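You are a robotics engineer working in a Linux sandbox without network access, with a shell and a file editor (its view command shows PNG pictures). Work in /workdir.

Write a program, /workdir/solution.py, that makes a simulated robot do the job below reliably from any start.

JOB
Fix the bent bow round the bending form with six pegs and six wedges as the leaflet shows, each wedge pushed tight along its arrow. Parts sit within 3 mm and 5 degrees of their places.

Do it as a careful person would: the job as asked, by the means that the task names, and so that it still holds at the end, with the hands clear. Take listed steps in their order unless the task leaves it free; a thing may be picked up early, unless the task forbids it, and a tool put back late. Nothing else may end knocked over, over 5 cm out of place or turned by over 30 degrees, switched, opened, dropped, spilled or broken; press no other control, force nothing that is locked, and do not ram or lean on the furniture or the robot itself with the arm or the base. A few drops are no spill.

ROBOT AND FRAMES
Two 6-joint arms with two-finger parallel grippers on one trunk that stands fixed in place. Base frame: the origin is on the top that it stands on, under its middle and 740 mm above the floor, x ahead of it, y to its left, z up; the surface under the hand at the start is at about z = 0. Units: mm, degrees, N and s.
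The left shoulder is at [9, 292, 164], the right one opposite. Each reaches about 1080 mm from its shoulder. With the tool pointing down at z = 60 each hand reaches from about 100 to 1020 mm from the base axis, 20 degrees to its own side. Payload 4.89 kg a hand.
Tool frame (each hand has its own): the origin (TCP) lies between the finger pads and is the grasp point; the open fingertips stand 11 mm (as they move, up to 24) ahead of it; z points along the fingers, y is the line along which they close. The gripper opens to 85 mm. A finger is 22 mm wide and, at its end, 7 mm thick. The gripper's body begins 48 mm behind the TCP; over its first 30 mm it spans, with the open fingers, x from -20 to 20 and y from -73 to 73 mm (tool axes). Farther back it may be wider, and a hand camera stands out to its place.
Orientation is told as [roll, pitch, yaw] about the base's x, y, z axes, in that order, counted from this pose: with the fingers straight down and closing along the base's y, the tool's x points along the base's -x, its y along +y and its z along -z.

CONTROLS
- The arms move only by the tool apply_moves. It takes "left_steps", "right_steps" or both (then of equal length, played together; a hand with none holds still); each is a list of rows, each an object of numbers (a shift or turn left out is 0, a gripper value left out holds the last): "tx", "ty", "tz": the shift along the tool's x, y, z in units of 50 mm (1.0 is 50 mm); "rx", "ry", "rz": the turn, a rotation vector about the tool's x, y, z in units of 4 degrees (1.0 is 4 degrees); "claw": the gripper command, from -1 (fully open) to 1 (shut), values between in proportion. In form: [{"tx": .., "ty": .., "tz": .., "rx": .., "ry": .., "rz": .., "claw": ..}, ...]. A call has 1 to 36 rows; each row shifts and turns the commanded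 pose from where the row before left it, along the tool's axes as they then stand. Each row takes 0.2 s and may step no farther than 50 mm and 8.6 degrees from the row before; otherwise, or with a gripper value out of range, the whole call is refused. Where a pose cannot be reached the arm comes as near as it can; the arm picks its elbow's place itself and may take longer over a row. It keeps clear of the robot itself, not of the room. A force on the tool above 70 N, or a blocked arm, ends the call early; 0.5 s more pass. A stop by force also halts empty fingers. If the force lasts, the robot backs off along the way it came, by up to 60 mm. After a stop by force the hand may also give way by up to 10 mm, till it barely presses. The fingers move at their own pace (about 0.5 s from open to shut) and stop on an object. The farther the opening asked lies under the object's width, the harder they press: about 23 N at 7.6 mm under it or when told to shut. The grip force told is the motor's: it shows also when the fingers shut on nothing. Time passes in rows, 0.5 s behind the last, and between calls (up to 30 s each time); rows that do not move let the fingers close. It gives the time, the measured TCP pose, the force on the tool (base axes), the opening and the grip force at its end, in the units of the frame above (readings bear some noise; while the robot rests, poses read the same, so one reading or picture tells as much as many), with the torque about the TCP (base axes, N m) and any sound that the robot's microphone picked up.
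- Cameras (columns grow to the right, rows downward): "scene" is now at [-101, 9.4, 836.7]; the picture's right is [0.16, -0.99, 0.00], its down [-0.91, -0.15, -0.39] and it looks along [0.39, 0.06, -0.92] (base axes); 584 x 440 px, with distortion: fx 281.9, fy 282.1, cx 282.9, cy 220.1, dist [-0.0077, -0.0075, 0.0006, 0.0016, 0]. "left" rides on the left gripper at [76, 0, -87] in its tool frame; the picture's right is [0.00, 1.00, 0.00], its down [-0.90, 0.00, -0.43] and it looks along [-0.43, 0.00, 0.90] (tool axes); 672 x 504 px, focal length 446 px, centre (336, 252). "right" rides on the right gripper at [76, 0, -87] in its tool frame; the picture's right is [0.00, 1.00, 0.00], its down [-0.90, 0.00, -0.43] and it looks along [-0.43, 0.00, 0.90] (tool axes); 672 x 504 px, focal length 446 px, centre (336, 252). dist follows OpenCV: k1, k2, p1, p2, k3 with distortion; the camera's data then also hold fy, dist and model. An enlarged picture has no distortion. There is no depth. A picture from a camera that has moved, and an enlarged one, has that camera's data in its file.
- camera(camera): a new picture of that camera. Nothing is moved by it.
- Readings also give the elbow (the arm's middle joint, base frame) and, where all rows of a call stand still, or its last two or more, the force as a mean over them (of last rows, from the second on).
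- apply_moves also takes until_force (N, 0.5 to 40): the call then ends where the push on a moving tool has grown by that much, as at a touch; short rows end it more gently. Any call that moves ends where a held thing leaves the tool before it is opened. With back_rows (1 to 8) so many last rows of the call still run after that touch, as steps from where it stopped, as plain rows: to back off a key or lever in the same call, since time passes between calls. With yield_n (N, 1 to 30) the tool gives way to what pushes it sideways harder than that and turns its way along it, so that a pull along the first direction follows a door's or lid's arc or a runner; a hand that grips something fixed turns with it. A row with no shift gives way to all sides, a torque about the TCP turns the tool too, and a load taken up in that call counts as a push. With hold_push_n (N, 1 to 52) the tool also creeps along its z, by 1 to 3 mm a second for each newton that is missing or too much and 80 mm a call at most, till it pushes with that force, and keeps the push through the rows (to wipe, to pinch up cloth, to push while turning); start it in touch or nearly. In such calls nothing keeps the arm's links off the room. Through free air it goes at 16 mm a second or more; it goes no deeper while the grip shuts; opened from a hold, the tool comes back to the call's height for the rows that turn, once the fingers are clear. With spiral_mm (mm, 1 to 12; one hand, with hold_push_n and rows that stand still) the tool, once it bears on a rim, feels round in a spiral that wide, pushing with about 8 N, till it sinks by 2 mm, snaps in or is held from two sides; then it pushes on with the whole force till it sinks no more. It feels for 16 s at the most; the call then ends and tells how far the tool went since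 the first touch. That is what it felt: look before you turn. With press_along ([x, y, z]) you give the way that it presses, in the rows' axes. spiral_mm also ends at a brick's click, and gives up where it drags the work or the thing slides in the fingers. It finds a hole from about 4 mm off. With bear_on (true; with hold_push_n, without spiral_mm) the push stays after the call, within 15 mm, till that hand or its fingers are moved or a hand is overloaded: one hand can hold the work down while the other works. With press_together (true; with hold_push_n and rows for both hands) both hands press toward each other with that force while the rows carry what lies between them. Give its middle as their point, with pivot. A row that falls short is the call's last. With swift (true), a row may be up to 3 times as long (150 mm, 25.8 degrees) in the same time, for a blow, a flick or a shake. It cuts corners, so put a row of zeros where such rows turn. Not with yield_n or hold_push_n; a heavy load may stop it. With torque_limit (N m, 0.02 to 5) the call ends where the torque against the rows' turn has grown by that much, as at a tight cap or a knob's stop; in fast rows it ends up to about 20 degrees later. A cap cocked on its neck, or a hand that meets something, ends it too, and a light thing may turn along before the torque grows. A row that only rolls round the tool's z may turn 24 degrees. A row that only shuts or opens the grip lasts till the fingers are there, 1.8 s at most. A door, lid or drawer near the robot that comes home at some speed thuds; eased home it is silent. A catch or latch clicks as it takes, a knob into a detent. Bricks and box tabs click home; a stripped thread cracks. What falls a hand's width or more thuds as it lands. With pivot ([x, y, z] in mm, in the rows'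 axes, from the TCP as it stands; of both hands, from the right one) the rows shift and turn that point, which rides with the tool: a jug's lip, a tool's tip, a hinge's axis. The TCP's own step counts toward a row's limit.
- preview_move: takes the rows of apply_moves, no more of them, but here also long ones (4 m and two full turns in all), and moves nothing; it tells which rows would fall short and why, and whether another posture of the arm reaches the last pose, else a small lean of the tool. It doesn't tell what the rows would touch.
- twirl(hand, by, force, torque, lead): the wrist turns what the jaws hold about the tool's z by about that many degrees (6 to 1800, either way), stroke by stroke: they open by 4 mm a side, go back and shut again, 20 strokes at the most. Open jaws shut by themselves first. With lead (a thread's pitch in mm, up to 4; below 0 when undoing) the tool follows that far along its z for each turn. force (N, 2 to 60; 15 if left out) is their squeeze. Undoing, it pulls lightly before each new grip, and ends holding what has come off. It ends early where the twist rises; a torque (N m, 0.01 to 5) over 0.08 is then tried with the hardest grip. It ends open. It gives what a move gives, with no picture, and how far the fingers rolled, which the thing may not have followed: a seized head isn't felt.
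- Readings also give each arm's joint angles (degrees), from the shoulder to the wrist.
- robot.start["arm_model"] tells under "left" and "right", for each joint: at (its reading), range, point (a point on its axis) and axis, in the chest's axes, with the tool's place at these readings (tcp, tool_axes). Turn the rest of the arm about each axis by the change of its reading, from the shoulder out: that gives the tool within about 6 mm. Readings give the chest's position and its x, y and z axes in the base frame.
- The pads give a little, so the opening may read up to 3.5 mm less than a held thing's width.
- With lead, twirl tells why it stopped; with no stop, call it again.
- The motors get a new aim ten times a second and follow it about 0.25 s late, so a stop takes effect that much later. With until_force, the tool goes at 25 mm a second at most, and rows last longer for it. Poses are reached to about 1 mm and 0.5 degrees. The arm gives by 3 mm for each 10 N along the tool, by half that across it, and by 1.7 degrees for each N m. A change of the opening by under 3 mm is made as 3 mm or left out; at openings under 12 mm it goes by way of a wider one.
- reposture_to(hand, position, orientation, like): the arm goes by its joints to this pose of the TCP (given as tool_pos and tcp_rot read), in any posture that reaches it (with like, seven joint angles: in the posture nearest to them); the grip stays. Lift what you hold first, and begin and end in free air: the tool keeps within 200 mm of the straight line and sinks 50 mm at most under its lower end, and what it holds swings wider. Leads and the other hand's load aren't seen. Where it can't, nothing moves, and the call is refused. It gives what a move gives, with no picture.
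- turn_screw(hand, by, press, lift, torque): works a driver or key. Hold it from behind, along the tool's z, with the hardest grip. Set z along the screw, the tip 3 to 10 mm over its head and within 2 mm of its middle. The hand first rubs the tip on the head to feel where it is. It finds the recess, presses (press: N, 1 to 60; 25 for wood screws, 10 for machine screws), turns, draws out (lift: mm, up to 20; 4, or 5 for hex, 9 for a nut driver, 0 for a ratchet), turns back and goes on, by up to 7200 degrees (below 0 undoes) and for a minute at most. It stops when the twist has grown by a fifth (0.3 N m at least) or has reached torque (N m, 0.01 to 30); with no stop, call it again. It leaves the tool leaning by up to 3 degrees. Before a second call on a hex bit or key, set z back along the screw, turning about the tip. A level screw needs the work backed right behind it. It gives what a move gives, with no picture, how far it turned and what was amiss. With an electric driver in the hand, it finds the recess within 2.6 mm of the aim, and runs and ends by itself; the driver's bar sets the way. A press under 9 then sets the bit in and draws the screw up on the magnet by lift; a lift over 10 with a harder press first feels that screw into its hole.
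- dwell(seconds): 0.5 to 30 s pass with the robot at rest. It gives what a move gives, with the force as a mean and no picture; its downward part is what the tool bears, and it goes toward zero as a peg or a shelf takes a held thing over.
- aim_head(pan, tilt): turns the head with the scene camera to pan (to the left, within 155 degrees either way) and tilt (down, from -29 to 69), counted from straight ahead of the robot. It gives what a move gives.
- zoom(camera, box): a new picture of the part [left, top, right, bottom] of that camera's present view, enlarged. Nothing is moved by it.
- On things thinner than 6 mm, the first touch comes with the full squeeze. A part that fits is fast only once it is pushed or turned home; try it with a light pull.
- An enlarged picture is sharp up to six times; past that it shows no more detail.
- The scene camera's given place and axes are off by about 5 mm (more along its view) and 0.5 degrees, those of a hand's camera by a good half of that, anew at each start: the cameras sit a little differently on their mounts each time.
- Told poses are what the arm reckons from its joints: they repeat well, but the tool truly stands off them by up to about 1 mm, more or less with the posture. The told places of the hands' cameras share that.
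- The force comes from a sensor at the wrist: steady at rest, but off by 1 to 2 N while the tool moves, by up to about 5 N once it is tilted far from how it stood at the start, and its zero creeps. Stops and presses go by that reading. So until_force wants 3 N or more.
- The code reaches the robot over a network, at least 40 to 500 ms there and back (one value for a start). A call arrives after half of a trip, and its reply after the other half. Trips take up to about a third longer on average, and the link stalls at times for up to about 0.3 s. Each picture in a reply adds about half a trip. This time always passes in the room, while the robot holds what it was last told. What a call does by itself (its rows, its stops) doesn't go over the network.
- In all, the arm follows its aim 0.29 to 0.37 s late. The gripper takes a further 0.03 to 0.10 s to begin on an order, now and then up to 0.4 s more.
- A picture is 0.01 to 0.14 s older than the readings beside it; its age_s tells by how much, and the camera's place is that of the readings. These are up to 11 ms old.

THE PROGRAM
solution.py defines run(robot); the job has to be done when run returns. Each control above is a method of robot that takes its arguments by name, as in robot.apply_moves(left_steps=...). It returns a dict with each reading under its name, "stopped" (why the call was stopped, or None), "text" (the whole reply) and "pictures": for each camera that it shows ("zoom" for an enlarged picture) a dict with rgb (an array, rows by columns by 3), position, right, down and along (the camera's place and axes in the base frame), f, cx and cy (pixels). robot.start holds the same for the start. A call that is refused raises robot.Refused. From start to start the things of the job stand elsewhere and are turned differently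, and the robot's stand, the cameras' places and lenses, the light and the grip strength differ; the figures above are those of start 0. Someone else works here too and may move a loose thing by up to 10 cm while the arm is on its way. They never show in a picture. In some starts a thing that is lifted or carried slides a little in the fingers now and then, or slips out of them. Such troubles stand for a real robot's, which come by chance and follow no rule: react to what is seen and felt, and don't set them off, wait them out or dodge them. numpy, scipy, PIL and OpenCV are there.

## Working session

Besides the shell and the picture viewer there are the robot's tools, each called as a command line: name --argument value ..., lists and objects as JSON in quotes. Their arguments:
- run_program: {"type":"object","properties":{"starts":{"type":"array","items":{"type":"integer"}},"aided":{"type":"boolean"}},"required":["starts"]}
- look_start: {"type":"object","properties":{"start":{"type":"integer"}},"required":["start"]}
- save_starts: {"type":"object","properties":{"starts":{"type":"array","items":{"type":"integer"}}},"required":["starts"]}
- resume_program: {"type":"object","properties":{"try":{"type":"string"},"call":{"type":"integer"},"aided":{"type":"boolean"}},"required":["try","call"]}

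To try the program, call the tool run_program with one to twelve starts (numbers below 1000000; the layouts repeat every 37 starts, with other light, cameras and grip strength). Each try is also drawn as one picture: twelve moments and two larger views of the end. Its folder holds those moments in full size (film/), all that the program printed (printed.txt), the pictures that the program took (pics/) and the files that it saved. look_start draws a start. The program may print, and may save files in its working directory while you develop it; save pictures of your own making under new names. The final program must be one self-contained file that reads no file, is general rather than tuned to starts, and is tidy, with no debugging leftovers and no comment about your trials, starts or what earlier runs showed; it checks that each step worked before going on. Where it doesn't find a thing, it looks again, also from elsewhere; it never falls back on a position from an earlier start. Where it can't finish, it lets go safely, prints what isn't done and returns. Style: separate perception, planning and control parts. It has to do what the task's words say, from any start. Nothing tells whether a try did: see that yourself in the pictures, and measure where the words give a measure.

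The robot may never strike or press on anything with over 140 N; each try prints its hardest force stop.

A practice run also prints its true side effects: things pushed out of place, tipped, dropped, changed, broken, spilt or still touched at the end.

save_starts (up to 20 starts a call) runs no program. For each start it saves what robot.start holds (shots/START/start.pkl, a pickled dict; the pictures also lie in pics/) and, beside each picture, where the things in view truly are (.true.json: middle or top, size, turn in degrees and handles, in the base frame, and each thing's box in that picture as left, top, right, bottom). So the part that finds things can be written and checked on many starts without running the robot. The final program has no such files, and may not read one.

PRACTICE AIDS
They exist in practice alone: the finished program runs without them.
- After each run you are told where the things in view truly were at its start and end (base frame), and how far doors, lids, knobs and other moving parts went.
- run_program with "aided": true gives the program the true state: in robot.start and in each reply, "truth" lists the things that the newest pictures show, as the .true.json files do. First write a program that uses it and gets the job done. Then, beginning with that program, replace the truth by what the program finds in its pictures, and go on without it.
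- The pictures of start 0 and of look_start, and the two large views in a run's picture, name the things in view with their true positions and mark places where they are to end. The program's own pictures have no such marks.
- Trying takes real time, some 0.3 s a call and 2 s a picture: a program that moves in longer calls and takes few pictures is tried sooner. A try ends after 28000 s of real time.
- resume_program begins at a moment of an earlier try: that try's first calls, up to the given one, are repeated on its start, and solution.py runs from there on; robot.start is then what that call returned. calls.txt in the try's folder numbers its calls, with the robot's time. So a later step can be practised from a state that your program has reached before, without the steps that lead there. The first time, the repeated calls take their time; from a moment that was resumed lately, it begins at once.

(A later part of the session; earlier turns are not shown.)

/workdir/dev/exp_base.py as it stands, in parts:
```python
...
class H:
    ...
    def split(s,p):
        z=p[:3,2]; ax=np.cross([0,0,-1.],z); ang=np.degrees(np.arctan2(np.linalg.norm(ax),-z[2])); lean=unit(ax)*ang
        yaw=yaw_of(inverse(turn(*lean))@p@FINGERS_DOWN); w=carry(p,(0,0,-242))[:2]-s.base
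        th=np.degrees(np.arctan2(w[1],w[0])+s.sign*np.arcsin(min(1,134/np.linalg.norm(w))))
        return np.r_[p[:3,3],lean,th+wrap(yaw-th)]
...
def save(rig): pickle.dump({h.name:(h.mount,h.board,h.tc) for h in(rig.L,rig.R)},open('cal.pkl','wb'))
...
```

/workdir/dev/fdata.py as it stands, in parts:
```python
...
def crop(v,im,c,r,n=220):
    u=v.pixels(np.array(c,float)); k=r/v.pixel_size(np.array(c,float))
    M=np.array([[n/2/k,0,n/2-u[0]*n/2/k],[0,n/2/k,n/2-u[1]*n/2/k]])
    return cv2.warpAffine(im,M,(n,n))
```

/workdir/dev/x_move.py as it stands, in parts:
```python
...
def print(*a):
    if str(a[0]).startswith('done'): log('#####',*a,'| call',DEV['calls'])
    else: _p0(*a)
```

run_program --starts '[590,592,595,597,600,604,611,613,614,617]'

```text
start 590: the program ran to its end; ended at 981 s after 473 calls; force stops 0; side effects: none; picture: runs/058_start590/film.png
truly, at the start (base frame, mm): bent oak bow middle [468.0, 453.0, 10.0], turned 42.0 degrees; walnut peg middle [459.0, -230.0, 40.0], turned -76.0 degrees; cherry wedge middle [274.0, -409.0, 11.0], turned -170.0 degrees; walnut peg middle [471.0, -278.0, 40.0], turned -76.0 degrees; cherry wedge middle [309.0, -262.0, 11.0], turned 34.0 degrees; walnut peg middle [483.0, -327.0, 40.0], turned -76.0 degrees; cherry wedge middle [386.0, -160.0, 11.0], turned 32.0 degrees; walnut peg middle [508.0, -218.0, 40.0], turned -76.0 degrees; cherry wedge middle [165.0, -6.0, 11.0], turned -51.0 degrees; walnut peg middle [520.0, -267.0, 40.0], turned -76.0 degrees; cherry wedge middle [99.0, -210.0, 11.0], turned -116.0 degrees; walnut peg middle [531.0, -315.0, 40.0], turned -76.0 degrees; cherry wedge middle [252.0, -161.0, 11.0], turned 178.0 degrees; leaflet middle [632.0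, 56.0, 133.0], turned -91.0 degrees; peg block middle [495.0, -273.0, 13.0], turned -76.0 degrees
truly, at the end (base frame, mm): bent oak bow middle [361.0, 45.0, 40.0], turned -90.0 degrees; cherry wedge middle [295.0, -74.0, 41.0], turned 173.0 degrees; walnut peg middle [394.0, 171.0, 39.0], turned -93.0 degrees; cherry wedge middle [464.0, 88.0, 41.0], turned 118.0 degrees; walnut peg middle [476.0, -3.0, 39.0], turned -88.0 degrees; cherry wedge middle [464.0, 3.0, 41.0], turned -118.0 degrees; walnut peg middle [294.0, 178.0, 39.0], turned -103.0 degrees; cherry wedge middle [296.0, 165.0, 41.0], turned -173.0 degrees; walnut peg middle [294.0, -88.0, 39.0], turned -81.0 degrees; cherry wedge middle [391.0, 158.0, 41.0], turned 169.0 degrees; walnut peg middle [394.0, -81.0, 39.0], turned -89.0 degrees; cherry wedge middle [391.0, -68.0, 41.0], turned -169.0 degrees
done: find the parts
done: lay the bow
done: set the left crown peg
done: set the left leg peg
done: set the left shoulder peg
done: set the right crown peg
done: set the right leg peg
done: set the right shoulder peg
done: drive the left crown wedge
done: drive the left leg wedge
done: drive the left shoulder wedge
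done: check the left wedges
done: drive the right crown wedge
done: drive the right leg wedge
drive the right shoulder wedge: the wedge slipped from the hand
done: drive the right shoulder wedge
done: check all wedges

start 592: the program ran to its end; ended at 1260 s after 565 calls; force stops 0; side effects: none; picture: runs/058_start592/film.png
truly, at the start (base frame, mm): bent oak bow middle [321.0, 430.0, 10.0], turned 107.0 degrees; walnut peg middle [414.0, -212.0, 40.0], turned -72.0 degrees; cherry wedge middle [35.0, -287.0, 11.0], turned -110.0 degrees; walnut peg middle [429.0, -260.0, 40.0], turned -72.0 degrees; cherry wedge middle [294.0, -237.0, 11.0], turned -19.0 degrees; walnut peg middle [444.0, -307.0, 40.0], turned -72.0 degrees; cherry wedge middle [582.0, -257.0, 11.0], turned -153.0 degrees; walnut peg middle [462.0, -197.0, 40.0], turned -72.0 degrees; cherry wedge middle [582.0, -368.0, 11.0], turned 63.0 degrees; walnut peg middle [477.0, -245.0, 40.0], turned -72.0 degrees; cherry wedge middle [164.0, -78.0, 11.0], turned 24.0 degrees; walnut peg middle [492.0, -292.0, 40.0], turned -72.0 degrees; leaflet middle [622.0, 72.0, 133.0], turned -91.0 degrees; peg block middle [453.0, -252.0, 13.0], turned -72.0 degrees
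truly, at the end (base frame, mm): bent oak bow middle [361.0, 45.0, 40.0], turned -90.0 degrees; walnut peg middle [476.0, 94.0, 39.0], turned -64.0 degrees; cherry wedge middle [464.0, 2.0, 41.0], turned -117.0 degrees; walnut peg middle [394.0, 171.0, 39.0], turned -64.0 degrees; cherry wedge middle [464.0, 87.0, 41.0], turned 119.0 degrees; walnut peg middle [476.0, -4.0, 39.0], turned -58.0 degrees; cherry wedge middle [391.0, -68.0, 41.0], turned -169.0 degrees; walnut peg middle [294.0, 178.0, 39.0], turned -71.0 degrees; cherry wedge middle [296.0, 165.0, 41.0], turned -173.0 degrees; walnut peg middle [294.0, -88.0, 39.0], turned -48.0 degrees; cherry wedge middle [295.0, -74.0, 41.0], turned 173.0 degrees; walnut peg middle [394.0, -81.0, 39.0], turned -57.0 degrees; cherry wedge middle [392.0, 158.0, 41.0], turned 168.0 degrees
done: find the parts
done: lay the bow
done: set the left crown peg
done: set the left leg peg
done: set the left shoulder peg
done: set the right crown peg
done: set the right leg peg
done: set the right shoulder peg
done: drive the left crown wedge
drive the left leg wedge: the wedge slipped from the hand
drive the left leg wedge: the wedge slipped from the hand
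done: drive the left leg wedge
done: drive the left shoulder wedge
done: check the left wedges
done: drive the right crown wedge
done: drive the right leg wedge
done: drive the right shoulder wedge
done: check all wedges

start 595: the program ran to its end; ended at 1107 s after 489 calls; force stops 0; side effects: none; picture: runs/058_start595/film.png
truly, at the start (base frame, mm): bent oak bow middle [317.0, 449.0, 10.0], turned 100.0 degrees; walnut peg middle [496.0, -205.0, 40.0], turned -91.0 degrees; cherry wedge middle [373.0, -195.0, 11.0], turned -158.0 degrees; walnut peg middle [495.0, -255.0, 40.0], turned -91.0 degrees; cherry wedge middle [168.0, -22.0, 11.0], turned 58.0 degrees; walnut peg middle [495.0, -305.0, 40.0], turned -91.0 degrees; cherry wedge middle [277.0, -228.0, 11.0], turned -28.0 degrees; walnut peg middle [546.0, -206.0, 40.0], turned -91.0 degrees; cherry wedge middle [328.0, -301.0, 11.0], turned 75.0 degrees; walnut peg middle [545.0, -256.0, 40.0], turned -91.0 degrees; cherry wedge middle [246.0, -390.0, 11.0], turned -33.0 degrees; walnut peg middle [545.0, -306.0, 40.0], turned -91.0 degrees; cherry wedge middle [660.0, -295.0, 11.0], turned -8.0 degrees; leaflet middle [640.0, 54.0, 133.0], turned -88.0 degrees; peg block middle [520.0, -255.0, 13.0], turned -91.0 degrees
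truly, at the end (base frame, mm): bent oak bow middle [361.0, 45.0, 40.0], turned -90.0 degrees; walnut peg middle [394.0, 171.0, 39.0], turned -93.0 degrees; cherry wedge middle [391.0, 158.0, 41.0], turned 169.0 degrees; walnut peg middle [476.0, 94.0, 39.0], turned -93.0 degrees; cherry wedge middle [464.0, 2.0, 41.0], turned -117.0 degrees; walnut peg middle [294.0, 178.0, 39.0], turned -102.0 degrees; cherry wedge middle [296.0, 165.0, 41.0], turned -173.0 degrees; walnut peg middle [394.0, -81.0, 39.0], turned -89.0 degrees; cherry wedge middle [464.0, 88.0, 41.0], turned 118.0 degrees; walnut peg middle [476.0, -3.0, 39.0], turned -87.0 degrees; cherry wedge middle [295.0, -74.0, 41.0], turned 173.0 degrees; walnut peg middle [294.0, -88.0, 39.0], turned -73.0 degrees; cherry wedge middle [391.0, -68.0, 41.0], turned -169.0 degrees
done: find the parts
done: lay the bow
done: set the left crown peg
done: set the left leg peg
set the left shoulder peg: the peg slipped from the hand
done: set the left shoulder peg
done: set the right crown peg
done: set the right leg peg
done: set the right shoulder peg
done: drive the left crown wedge
done: drive the left leg wedge
done: drive the left shoulder wedge
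done: check the left wedges
done: drive the right crown wedge
drive the right leg wedge: the wedge slipped from the hand
done: drive the right leg wedge
done: drive the right shoulder wedge
done: check all wedges

start 597: the program ran to its end; ended at 835 s after 469 calls; force stops 0; side effects: none; picture: runs/058_start597/film.png
truly, at the start (base frame, mm): bent oak bow middle [367.0, 299.0, 10.0], turned -79.0 degrees; walnut peg middle [421.0, -323.0, 40.0], turned -77.0 degrees; cherry wedge middle [262.0, -428.0, 11.0], turned -162.0 degrees; walnut peg middle [432.0, -372.0, 40.0], turned -77.0 degrees; cherry wedge middle [578.0, -318.0, 11.0], turned 131.0 degrees; walnut peg middle [442.0, -421.0, 40.0], turned -77.0 degrees; cherry wedge middle [149.0, -242.0, 11.0], turned 65.0 degrees; walnut peg middle [469.0, -312.0, 40.0], turned -77.0 degrees; walnut peg middle [480.0, -361.0, 40.0], turned -77.0 degrees; cherry wedge middle [565.0, -508.0, 11.0], turned -162.0 degrees; walnut peg middle [491.0, -410.0, 40.0], turned -77.0 degrees; cherry wedge middle [251.0, -259.0, 11.0], turned 155.0 degrees; leaflet middle [639.0, -52.0, 133.0], turned -89.0 degrees; peg block middle [456.0, -366.0, 13.0], turned -77.0 degrees
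truly, at the end (base frame, mm): bent oak bow middle [361.0, -55.0, 40.0], turned -90.0 degrees; walnut peg middle [476.0, -6.0, 39.0], turned -94.0 degrees; cherry wedge middle [295.0, -174.0, 41.0], turned 173.0 degrees; walnut peg middle [394.0, 71.0, 39.0], turned -93.0 degrees; cherry wedge middle [391.0, 58.0, 41.0], turned 168.0 degrees; walnut peg middle [476.0, -103.0, 39.0], turned -87.0 degrees; cherry wedge middle [464.0, -12.0, 41.0], turned 119.0 degrees; walnut peg middle [294.0, 78.0, 39.0], turned -97.0 degrees; cherry wedge middle [391.0, -168.0, 41.0], turned -168.0 degrees; walnut peg middle [294.0, -188.0, 39.0], turned -74.0 degrees; cherry wedge middle [464.0, -97.0, 41.0], turned -116.0 degrees; walnut peg middle [394.0, -181.0, 39.0], turned -87.0 degrees; cherry wedge middle [296.0, 65.0, 41.0], turned -173.0 degrees
done: find the parts
done: lay the bow
done: set the left crown peg
done: set the left leg peg
done: set the left shoulder peg
done: set the right crown peg
done: set the right leg peg
done: set the right shoulder peg
done: drive the left crown wedge
done: drive the left leg wedge
done: drive the left shoulder wedge
done: check the left wedges
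done: drive the right crown wedge
done: drive the right leg wedge
done: drive the right shoulder wedge
done: check all wedges

start 600: the program ran to its end; ended at 906 s after 464 calls; force stops 0; side effects: none; picture: runs/058_start600/film.png
truly, at the start (base frame, mm): bent oak bow middle [249.0, 259.0, 10.0], turned 85.0 degrees; walnut peg middle [375.0, -290.0, 40.0], turned -80.0 degrees; cherry wedge middle [286.0, -330.0, 11.0], turned -34.0 degrees; walnut peg middle [383.0, -339.0, 40.0], turned -80.0 degrees; cherry wedge middle [464.0, -490.0, 11.0], turned 145.0 degrees; walnut peg middle [391.0, -388.0, 40.0], turned -80.0 degrees; cherry wedge middle [674.0, -349.0, 11.0], turned -90.0 degrees; walnut peg middle [424.0, -281.0, 40.0], turned -80.0 degrees; cherry wedge middle [157.0, -240.0, 11.0], turned -134.0 degrees; walnut peg middle [432.0, -331.0, 40.0], turned -80.0 degrees; walnut peg middle [441.0, -380.0, 40.0], turned -80.0 degrees; leaflet middle [644.0, -52.0, 133.0], turned -91.0 degrees; peg block middle [408.0, -335.0, 13.0], turned -80.0 degrees
truly, at the end (base frame, mm): bent oak bow middle [361.0, -55.0, 40.0], turned -90.0 degrees; walnut peg middle [476.0, -6.0, 39.0], turned -93.0 degrees; cherry wedge middle [464.0, -98.0, 41.0], turned -117.0 degrees; walnut peg middle [394.0, 71.0, 39.0], turned -92.0 degrees; cherry wedge middle [296.0, 65.0, 41.0], turned -173.0 degrees; walnut peg middle [476.0, -103.0, 39.0], turned -90.0 degrees; cherry wedge middle [391.0, -168.0, 41.0], turned -169.0 degrees; walnut peg middle [294.0, 78.0, 39.0], turned -105.0 degrees; cherry wedge middle [392.0, 58.0, 41.0], turned 170.0 degrees; walnut peg middle [294.0, -188.0, 39.0], turned -82.0 degrees; cherry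 wedge middle [295.0, -174.0, 41.0], turned 173.0 degrees; walnut peg middle [394.0, -181.0, 39.0], turned -87.0 degrees; cherry wedge middle [464.0, -12.0, 41.0], turned 118.0 degrees
done: find the parts
done: lay the bow
done: set the left crown peg
done: set the left leg peg
done: set the left shoulder peg
done: set the right crown peg
done: set the right leg peg
done: set the right shoulder peg
done: drive the left crown wedge
done: drive the left leg wedge
done: drive the left shoulder wedge
done: check the left wedges
done: drive the right crown wedge
done: drive the right leg wedge
done: drive the right shoulder wedge
done: check all wedges

start 604: the program ran to its end; ended at 789 s after 443 calls; force stops 0; side effects: none; picture: runs/058_start604/film.png
truly, at the start (base frame, mm): bent oak bow middle [335.0, 451.0, 10.0], turned 155.0 degrees; walnut peg middle [426.0, -202.0, 40.0], turned -111.0 degrees; walnut peg middle [408.0, -248.0, 40.0], turned -111.0 degrees; cherry wedge middle [255.0, -300.0, 11.0], turned -9.0 degrees; walnut peg middle [390.0, -295.0, 40.0], turned -111.0 degrees; cherry wedge middle [260.0, -419.0, 11.0], turned 2.0 degrees; walnut peg middle [472.0, -220.0, 40.0], turned -111.0 degrees; cherry wedge middle [400.0, -388.0, 11.0], turned 136.0 degrees; walnut peg middle [454.0, -266.0, 40.0], turned -111.0 degrees; walnut peg middle [436.0, -313.0, 40.0], turned -111.0 degrees; cherry wedge middle [594.0, -271.0, 11.0], turned 24.0 degrees; leaflet middle [622.0, 16.0, 133.0], turned -89.0 degrees; peg block middle [431.0, -257.0, 13.0], turned -111.0 degrees
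truly, at the end (base frame, mm): bent oak bow middle [361.0, 45.0, 40.0], turned -90.0 degrees; walnut peg middle [476.0, -4.0, 39.0], turned -117.0 degrees; cherry wedge middle [391.0, -68.0, 41.0], turned -168.0 degrees; walnut peg middle [394.0, 171.0, 39.0], turned -123.0 degrees; cherry wedge middle [464.0, 2.0, 41.0], turned -115.0 degrees; walnut peg middle [476.0, 94.0, 39.0], turned -124.0 degrees; cherry wedge middle [464.0, 88.0, 41.0], turned 118.0 degrees; walnut peg middle [394.0, -81.0, 39.0], turned -117.0 degrees; cherry wedge middle [296.0, 165.0, 41.0], turned -173.0 degrees; walnut peg middle [294.0, -88.0, 39.0], turned -104.0 degrees; cherry wedge middle [295.0, -75.0, 41.0], turned 173.0 degrees; walnut peg middle [294.0, 178.0, 39.0], turned -128.0 degrees; cherry wedge middle [391.0, 158.0, 41.0], turned 169.0 degrees
done: find the parts
done: lay the bow
done: set the left crown peg
done: set the left leg peg
done: set the left shoulder peg
done: set the right crown peg
done: set the right leg peg
done: set the right shoulder peg
done: drive the left crown wedge
done: drive the left leg wedge
done: drive the left shoulder wedge
done: check the left wedges
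done: drive the right crown wedge
done: drive the right leg wedge
done: drive the right shoulder wedge
done: check all wedges

start 611: the program ran to its end; ended at 1024 s after 477 calls; force stops 0; side effects: none; picture: runs/058_start611/film.png
truly, at the start (base frame, mm): bent oak bow middle [339.0, 335.0, 10.0], turned 106.0 degrees; walnut peg middle [318.0, -268.0, 40.0], turned -103.0 degrees; cherry wedge middle [249.0, -484.0, 11.0], turned 79.0 degrees; walnut peg middle [307.0, -317.0, 40.0], turned -103.0 degrees; cherry wedge middle [88.0, -208.0, 11.0], turned 54.0 degrees; cherry wedge middle [376.0, -470.0, 11.0], turned -148.0 degrees; walnut peg middle [367.0, -280.0, 40.0], turned -103.0 degrees; cherry wedge middle [147.0, -332.0, 11.0], turned 124.0 degrees; walnut peg middle [356.0, -328.0, 40.0], turned -103.0 degrees; cherry wedge middle [86.0, -86.0, 11.0], turned 18.0 degrees; walnut peg middle [344.0, -377.0, 40.0], turned -103.0 degrees; cherry wedge middle [624.0, -319.0, 11.0], turned 43.0 degrees; leaflet middle [591.0, -5.0, 133.0], turned -90.0 degrees
truly, at the end (base frame, mm): bent oak bow middle [311.0, -5.0, 40.0], turned -90.0 degrees; walnut peg middle [426.0, -53.0, 39.0], turned -90.0 degrees; cherry wedge middle [342.0, 108.0, 41.0], turned 169.0 degrees; walnut peg middle [344.0, 121.0, 39.0], turned -94.0 degrees; cherry wedge middle [246.0, 115.0, 41.0], turned -173.0 degrees; walnut peg middle [426.0, 44.0, 39.0], turned -100.0 degrees; cherry wedge middle [414.0, 38.0, 41.0], turned 117.0 degrees; walnut peg middle [344.0, -131.0, 39.0], turned -87.0 degrees; cherry wedge middle [245.0, -124.0, 41.0], turned 173.0 degrees; walnut peg middle [244.0, -138.0, 39.0], turned -73.0 degrees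; cherry wedge middle [341.0, -118.0, 41.0], turned -168.0 degrees; walnut peg middle [244.0, 128.0, 39.0], turned -105.0 degrees; cherry wedge middle [414.0, -47.0, 41.0], turned -118.0 degrees
done: find the parts
done: lay the bow
done: set the left crown peg
done: set the left leg peg
done: set the left shoulder peg
done: set the right crown peg
done: set the right leg peg
done: set the right shoulder peg
done: drive the left crown wedge
done: drive the left leg wedge
done: drive the left shoulder wedge
done: check the left wedges
done: drive the right crown wedge
done: drive the right leg wedge
done: drive the right shoulder wedge
done: check all wedges

start 613: the program ran to its end; ended at 762 s after 432 calls; force stops 0; side effects: none; picture: runs/058_start613/film.png
truly, at the start (base frame, mm): bent oak bow middle [359.0, 375.0, 10.0], turned 11.0 degrees; walnut peg middle [438.0, -182.0, 40.0], turned -88.0 degrees; cherry wedge middle [90.0, -91.0, 11.0], turned 63.0 degrees; walnut peg middle [440.0, -232.0, 40.0], turned -88.0 degrees; cherry wedge middle [313.0, -384.0, 11.0], turned 57.0 degrees; walnut peg middle [441.0, -282.0, 40.0], turned -88.0 degrees; walnut peg middle [488.0, -180.0, 40.0], turned -88.0 degrees; cherry wedge middle [448.0, -455.0, 11.0], turned -63.0 degrees; walnut peg middle [490.0, -230.0, 40.0], turned -88.0 degrees; cherry wedge middle [581.0, -335.0, 11.0], turned -80.0 degrees; walnut peg middle [491.0, -280.0, 40.0], turned -88.0 degrees; cherry wedge middle [298.0, -240.0, 11.0], turned -77.0 degrees; leaflet middle [647.0, 17.0, 133.0], turned -91.0 degrees; peg block middle [465.0, -231.0, 13.0], turned -88.0 degrees
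truly, at the end (base frame, mm): bent oak bow middle [361.0, 45.0, 40.0], turned -90.0 degrees; walnut peg middle [476.0, -3.0, 39.0], turned -87.0 degrees; cherry wedge middle [295.0, -74.0, 41.0], turned 173.0 degrees; walnut peg middle [394.0, 171.0, 39.0], turned -91.0 degrees; cherry wedge middle [464.0, 88.0, 41.0], turned 119.0 degrees; walnut peg middle [476.0, 94.0, 39.0], turned -91.0 degrees; cherry wedge middle [391.0, -68.0, 41.0], turned -167.0 degrees; walnut peg middle [394.0, -81.0, 39.0], turned -87.0 degrees; cherry wedge middle [391.0, 158.0, 41.0], turned 170.0 degrees; walnut peg middle [294.0, -88.0, 39.0], turned -74.0 degrees; cherry wedge middle [464.0, 3.0, 41.0], turned -118.0 degrees; walnut peg middle [294.0, 178.0, 39.0], turned -95.0 degrees; cherry wedge middle [296.0, 165.0, 41.0], turned -173.0 degrees
done: find the parts
done: lay the bow
done: set the left crown peg
done: set the left leg peg
done: set the left shoulder peg
done: set the right crown peg
done: set the right leg peg
done: set the right shoulder peg
done: drive the left crown wedge
done: drive the left leg wedge
done: drive the left shoulder wedge
done: check the left wedges
done: drive the right crown wedge
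done: drive the right leg wedge
done: drive the right shoulder wedge
done: check all wedges

start 614: the program ran to its end; ended at 775 s after 441 calls; force stops 0; side effects: none; picture: runs/058_start614/film.png
truly, at the start (base frame, mm): bent oak bow middle [397.0, 355.0, 10.0], turned 84.0 degrees; walnut peg middle [446.0, -286.0, 40.0], turned -95.0 degrees; cherry wedge middle [638.0, -310.0, 11.0], turned -106.0 degrees; walnut peg middle [442.0, -336.0, 40.0], turned -95.0 degrees; cherry wedge middle [265.0, -286.0, 11.0], turned 105.0 degrees; walnut peg middle [437.0, -385.0, 40.0], turned -95.0 degrees; cherry wedge middle [242.0, -199.0, 11.0], turned -162.0 degrees; walnut peg middle [496.0, -290.0, 40.0], turned -95.0 degrees; cherry wedge middle [492.0, -476.0, 11.0], turned 114.0 degrees; walnut peg middle [492.0, -340.0, 40.0], turned -95.0 degrees; cherry wedge middle [158.0, -125.0, 11.0], turned -169.0 degrees; walnut peg middle [487.0, -390.0, 40.0], turned -95.0 degrees; leaflet middle [624.0, 0.0, 133.0], turned -90.0 degrees; peg block middle [467.0, -338.0, 13.0], turned -95.0 degrees
truly, at the end (base frame, mm): bent oak bow middle [361.0, -5.0, 40.0], turned -90.0 degrees; walnut peg middle [476.0, 44.0, 39.0], turned -91.0 degrees; cherry wedge middle [464.0, -47.0, 41.0], turned -117.0 degrees; walnut peg middle [394.0, 121.0, 39.0], turned -91.0 degrees; cherry wedge middle [464.0, 38.0, 41.0], turned 118.0 degrees; walnut peg middle [476.0, -53.0, 39.0], turned -86.0 degrees; cherry wedge middle [391.0, -118.0, 41.0], turned -168.0 degrees; walnut peg middle [294.0, 128.0, 39.0], turned -100.0 degrees; cherry wedge middle [391.0, 108.0, 41.0], turned 169.0 degrees; walnut peg middle [294.0, -138.0, 39.0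], turned -74.0 degrees; cherry wedge middle [296.0, 115.0, 41.0], turned -173.0 degrees; walnut peg middle [394.0, -131.0, 39.0], turned -87.0 degrees; cherry wedge middle [295.0, -124.0, 41.0], turned 173.0 degrees
done: find the parts
done: lay the bow
done: set the left crown peg
done: set the left leg peg
done: set the left shoulder peg
done: set the right crown peg
done: set the right leg peg
done: set the right shoulder peg
done: drive the left crown wedge
done: drive the left leg wedge
done: drive the left shoulder wedge
done: check the left wedges
done: drive the right crown wedge
done: drive the right leg wedge
done: drive the right shoulder wedge
done: check all wedges

start 617: the program ran to its end; ended at 742 s after 406 calls; force stops 0; side effects: none; picture: runs/058_start617/film.png
truly, at the start (base frame, mm): bent oak bow middle [469.0, 450.0, 10.0], turned 41.0 degrees; walnut peg middle [490.0, -246.0, 40.0], turned -82.0 degrees; cherry wedge middle [386.0, -223.0, 11.0], turned 88.0 degrees; walnut peg middle [498.0, -295.0, 40.0], turned -82.0 degrees; cherry wedge middle [374.0, -409.0, 11.0], turned -2.0 degrees; walnut peg middle [505.0, -345.0, 40.0], turned -82.0 degrees; cherry wedge middle [181.0, -105.0, 11.0], turned 120.0 degrees; walnut peg middle [540.0, -239.0, 40.0], turned -82.0 degrees; cherry wedge middle [262.0, -185.0, 11.0], turned 175.0 degrees; walnut peg middle [547.0, -288.0, 40.0], turned -82.0 degrees; cherry wedge middle [347.0, -333.0, 11.0], turned 10.0 degrees; walnut peg middle [554.0, -338.0, 40.0], turned -82.0 degrees; cherry wedge middle [175.0, -212.0, 11.0], turned 42.0 degrees; leaflet middle [619.0, 55.0, 133.0], turned -89.0 degrees; peg block middle [522.0, -292.0, 13.0], turned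 -82.0 degrees
truly, at the end (base frame, mm): bent oak bow middle [361.0, 45.0, 40.0], turned -90.0 degrees; walnut peg middle [476.0, 94.0, 39.0], turned -93.0 degrees; cherry wedge middle [392.0, 158.0, 41.0], turned 168.0 degrees; walnut peg middle [394.0, 171.0, 39.0], turned -92.0 degrees; cherry wedge middle [295.0, -74.0, 41.0], turned 173.0 degrees; walnut peg middle [476.0, -3.0, 39.0], turned -87.0 degrees; cherry wedge middle [391.0, -68.0, 41.0], turned -168.0 degrees; walnut peg middle [294.0, 178.0, 39.0], turned -93.0 degrees; cherry wedge middle [464.0, 87.0, 41.0], turned 118.0 degrees; walnut peg middle [294.0, -88.0, 39.0], turned -73.0 degrees; cherry wedge middle [296.0, 165.0, 41.0], turned -173.0 degrees; walnut peg middle [394.0, -81.0, 39.0], turned -89.0 degrees; cherry wedge middle [464.0, 3.0, 41.0], turned -118.0 degrees
done: find the parts
done: lay the bow
done: set the left crown peg
done: set the left leg peg
done: set the left shoulder peg
done: set the right crown peg
done: set the right leg peg
done: set the right shoulder peg
done: drive the left crown wedge
done: drive the left leg wedge
done: drive the left shoulder wedge
done: check the left wedges
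done: drive the right crown wedge
done: drive the right leg wedge
done: drive the right shoulder wedge
done: check all wedges
```

```bash
cd /workdir && ls runs/058_start590/film; python3 - <<'E'
from PIL import Image, ImageDraw
import glob,os
ps=sorted((p for p in glob.glob('runs/058_start590/pics/*.png') if p.endswith(('left.png','right.png'))),key=lambda p:int(os.path.basename(p).split('_')[0]))[-8:]
W,H=336,252
im=Image.new('RGB',(W*4,H*2+500))
for i,n in enumerate(ps):
    p=Image.open(n).convert('RGB').resize((W,H)); ImageDraw.Draw(p).text((4,4),os.path.basename(n),fill=(255,255,0)); im.paste(p,(W*(i%4),H*(i//4)))
f=Image.open('runs/058_start590/film.png').convert('RGB')
im.paste(f.crop((0,600,640,1000)).resize((800,500)),(0,H*2))
last=sorted(glob.glob('runs/058_start590/film/*'))[-1]; print(last,Image.open(last).size)
im.save('/tmp/m590.png')
E
```

```text
00_0s.png
01_32s.png
02_89s.png
03_120s.png
04_179s.png
05_233s.png
06_328s.png
07_410s.png
08_567s.png
09_706s.png
10_922s.png
11_981s.png
runs/058_start590/film/11_981s.png (640, 400)
```

View /tmp/m590.png

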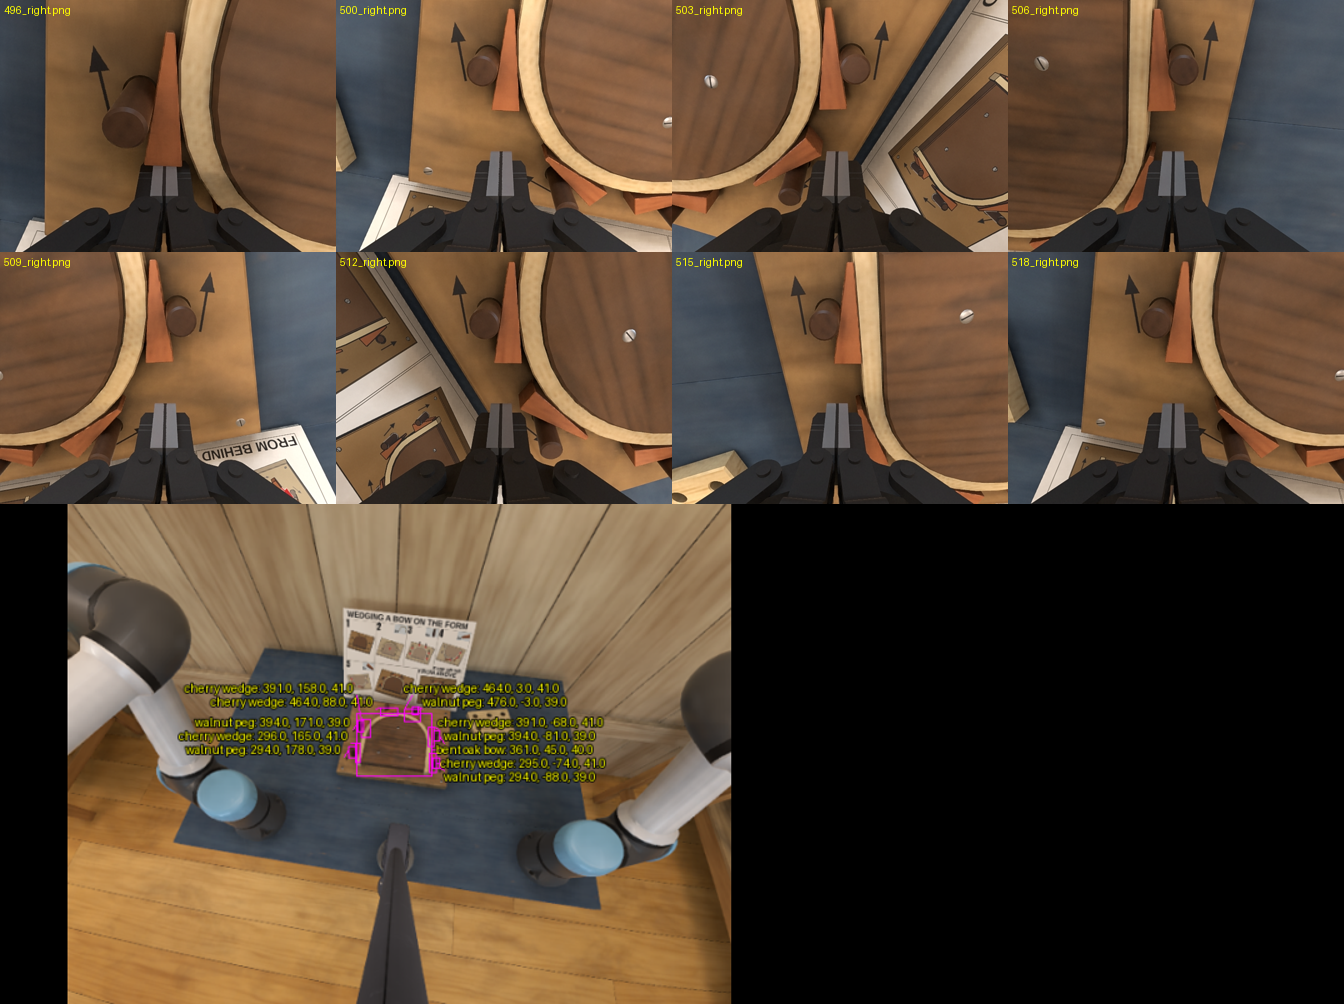

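```bash
cd /workdir && python3 - <<'E'
from PIL import Image
f=Image.open('runs/058_start590/film/11_981s.png').convert('RGB')
f.crop((260,140,400,240)).resize((980,700),Image.LANCZOS).save('/tmp/m590.png')
E
md5sum solution.py runs/058_start617/solution.py; grep -nEi "open\(|pickle|truth|workdir|debug|todo|start [0-9]|runs/" solution.py; awk 'length>100' solution.py | wc -l; python3 -m pyflakes solution.py 2>&1 | head -3; grep -h slipped runs/056_*/printed.txt runs/058_*/printed.txt | sed 's/.*: //' | sort | uniq -c; grep -l slipped runs/056_*/printed.txt runs/058_*/printed.txt | wc -l; cat runs/056_*/printed.txt runs/058_*/printed.txt | grep -v "^done\|slipped" | head
```

```text
a1329ca6bbad65b2a28418574aa2beb2  solution.py
a1329ca6bbad65b2a28418574aa2beb2  runs/058_start617/solution.py
0
python3.13: No module named pyflakes
      3 the bow slipped from the hand
      2 the peg slipped from the hand
     11 the wedge slipped from the hand
8
```

View /tmp/m590.png

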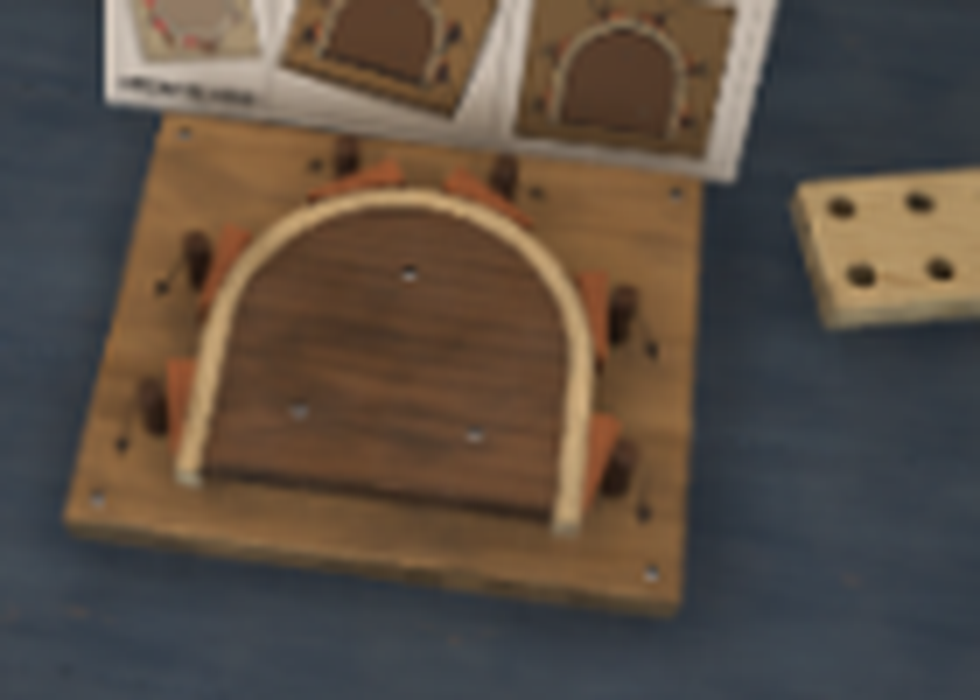

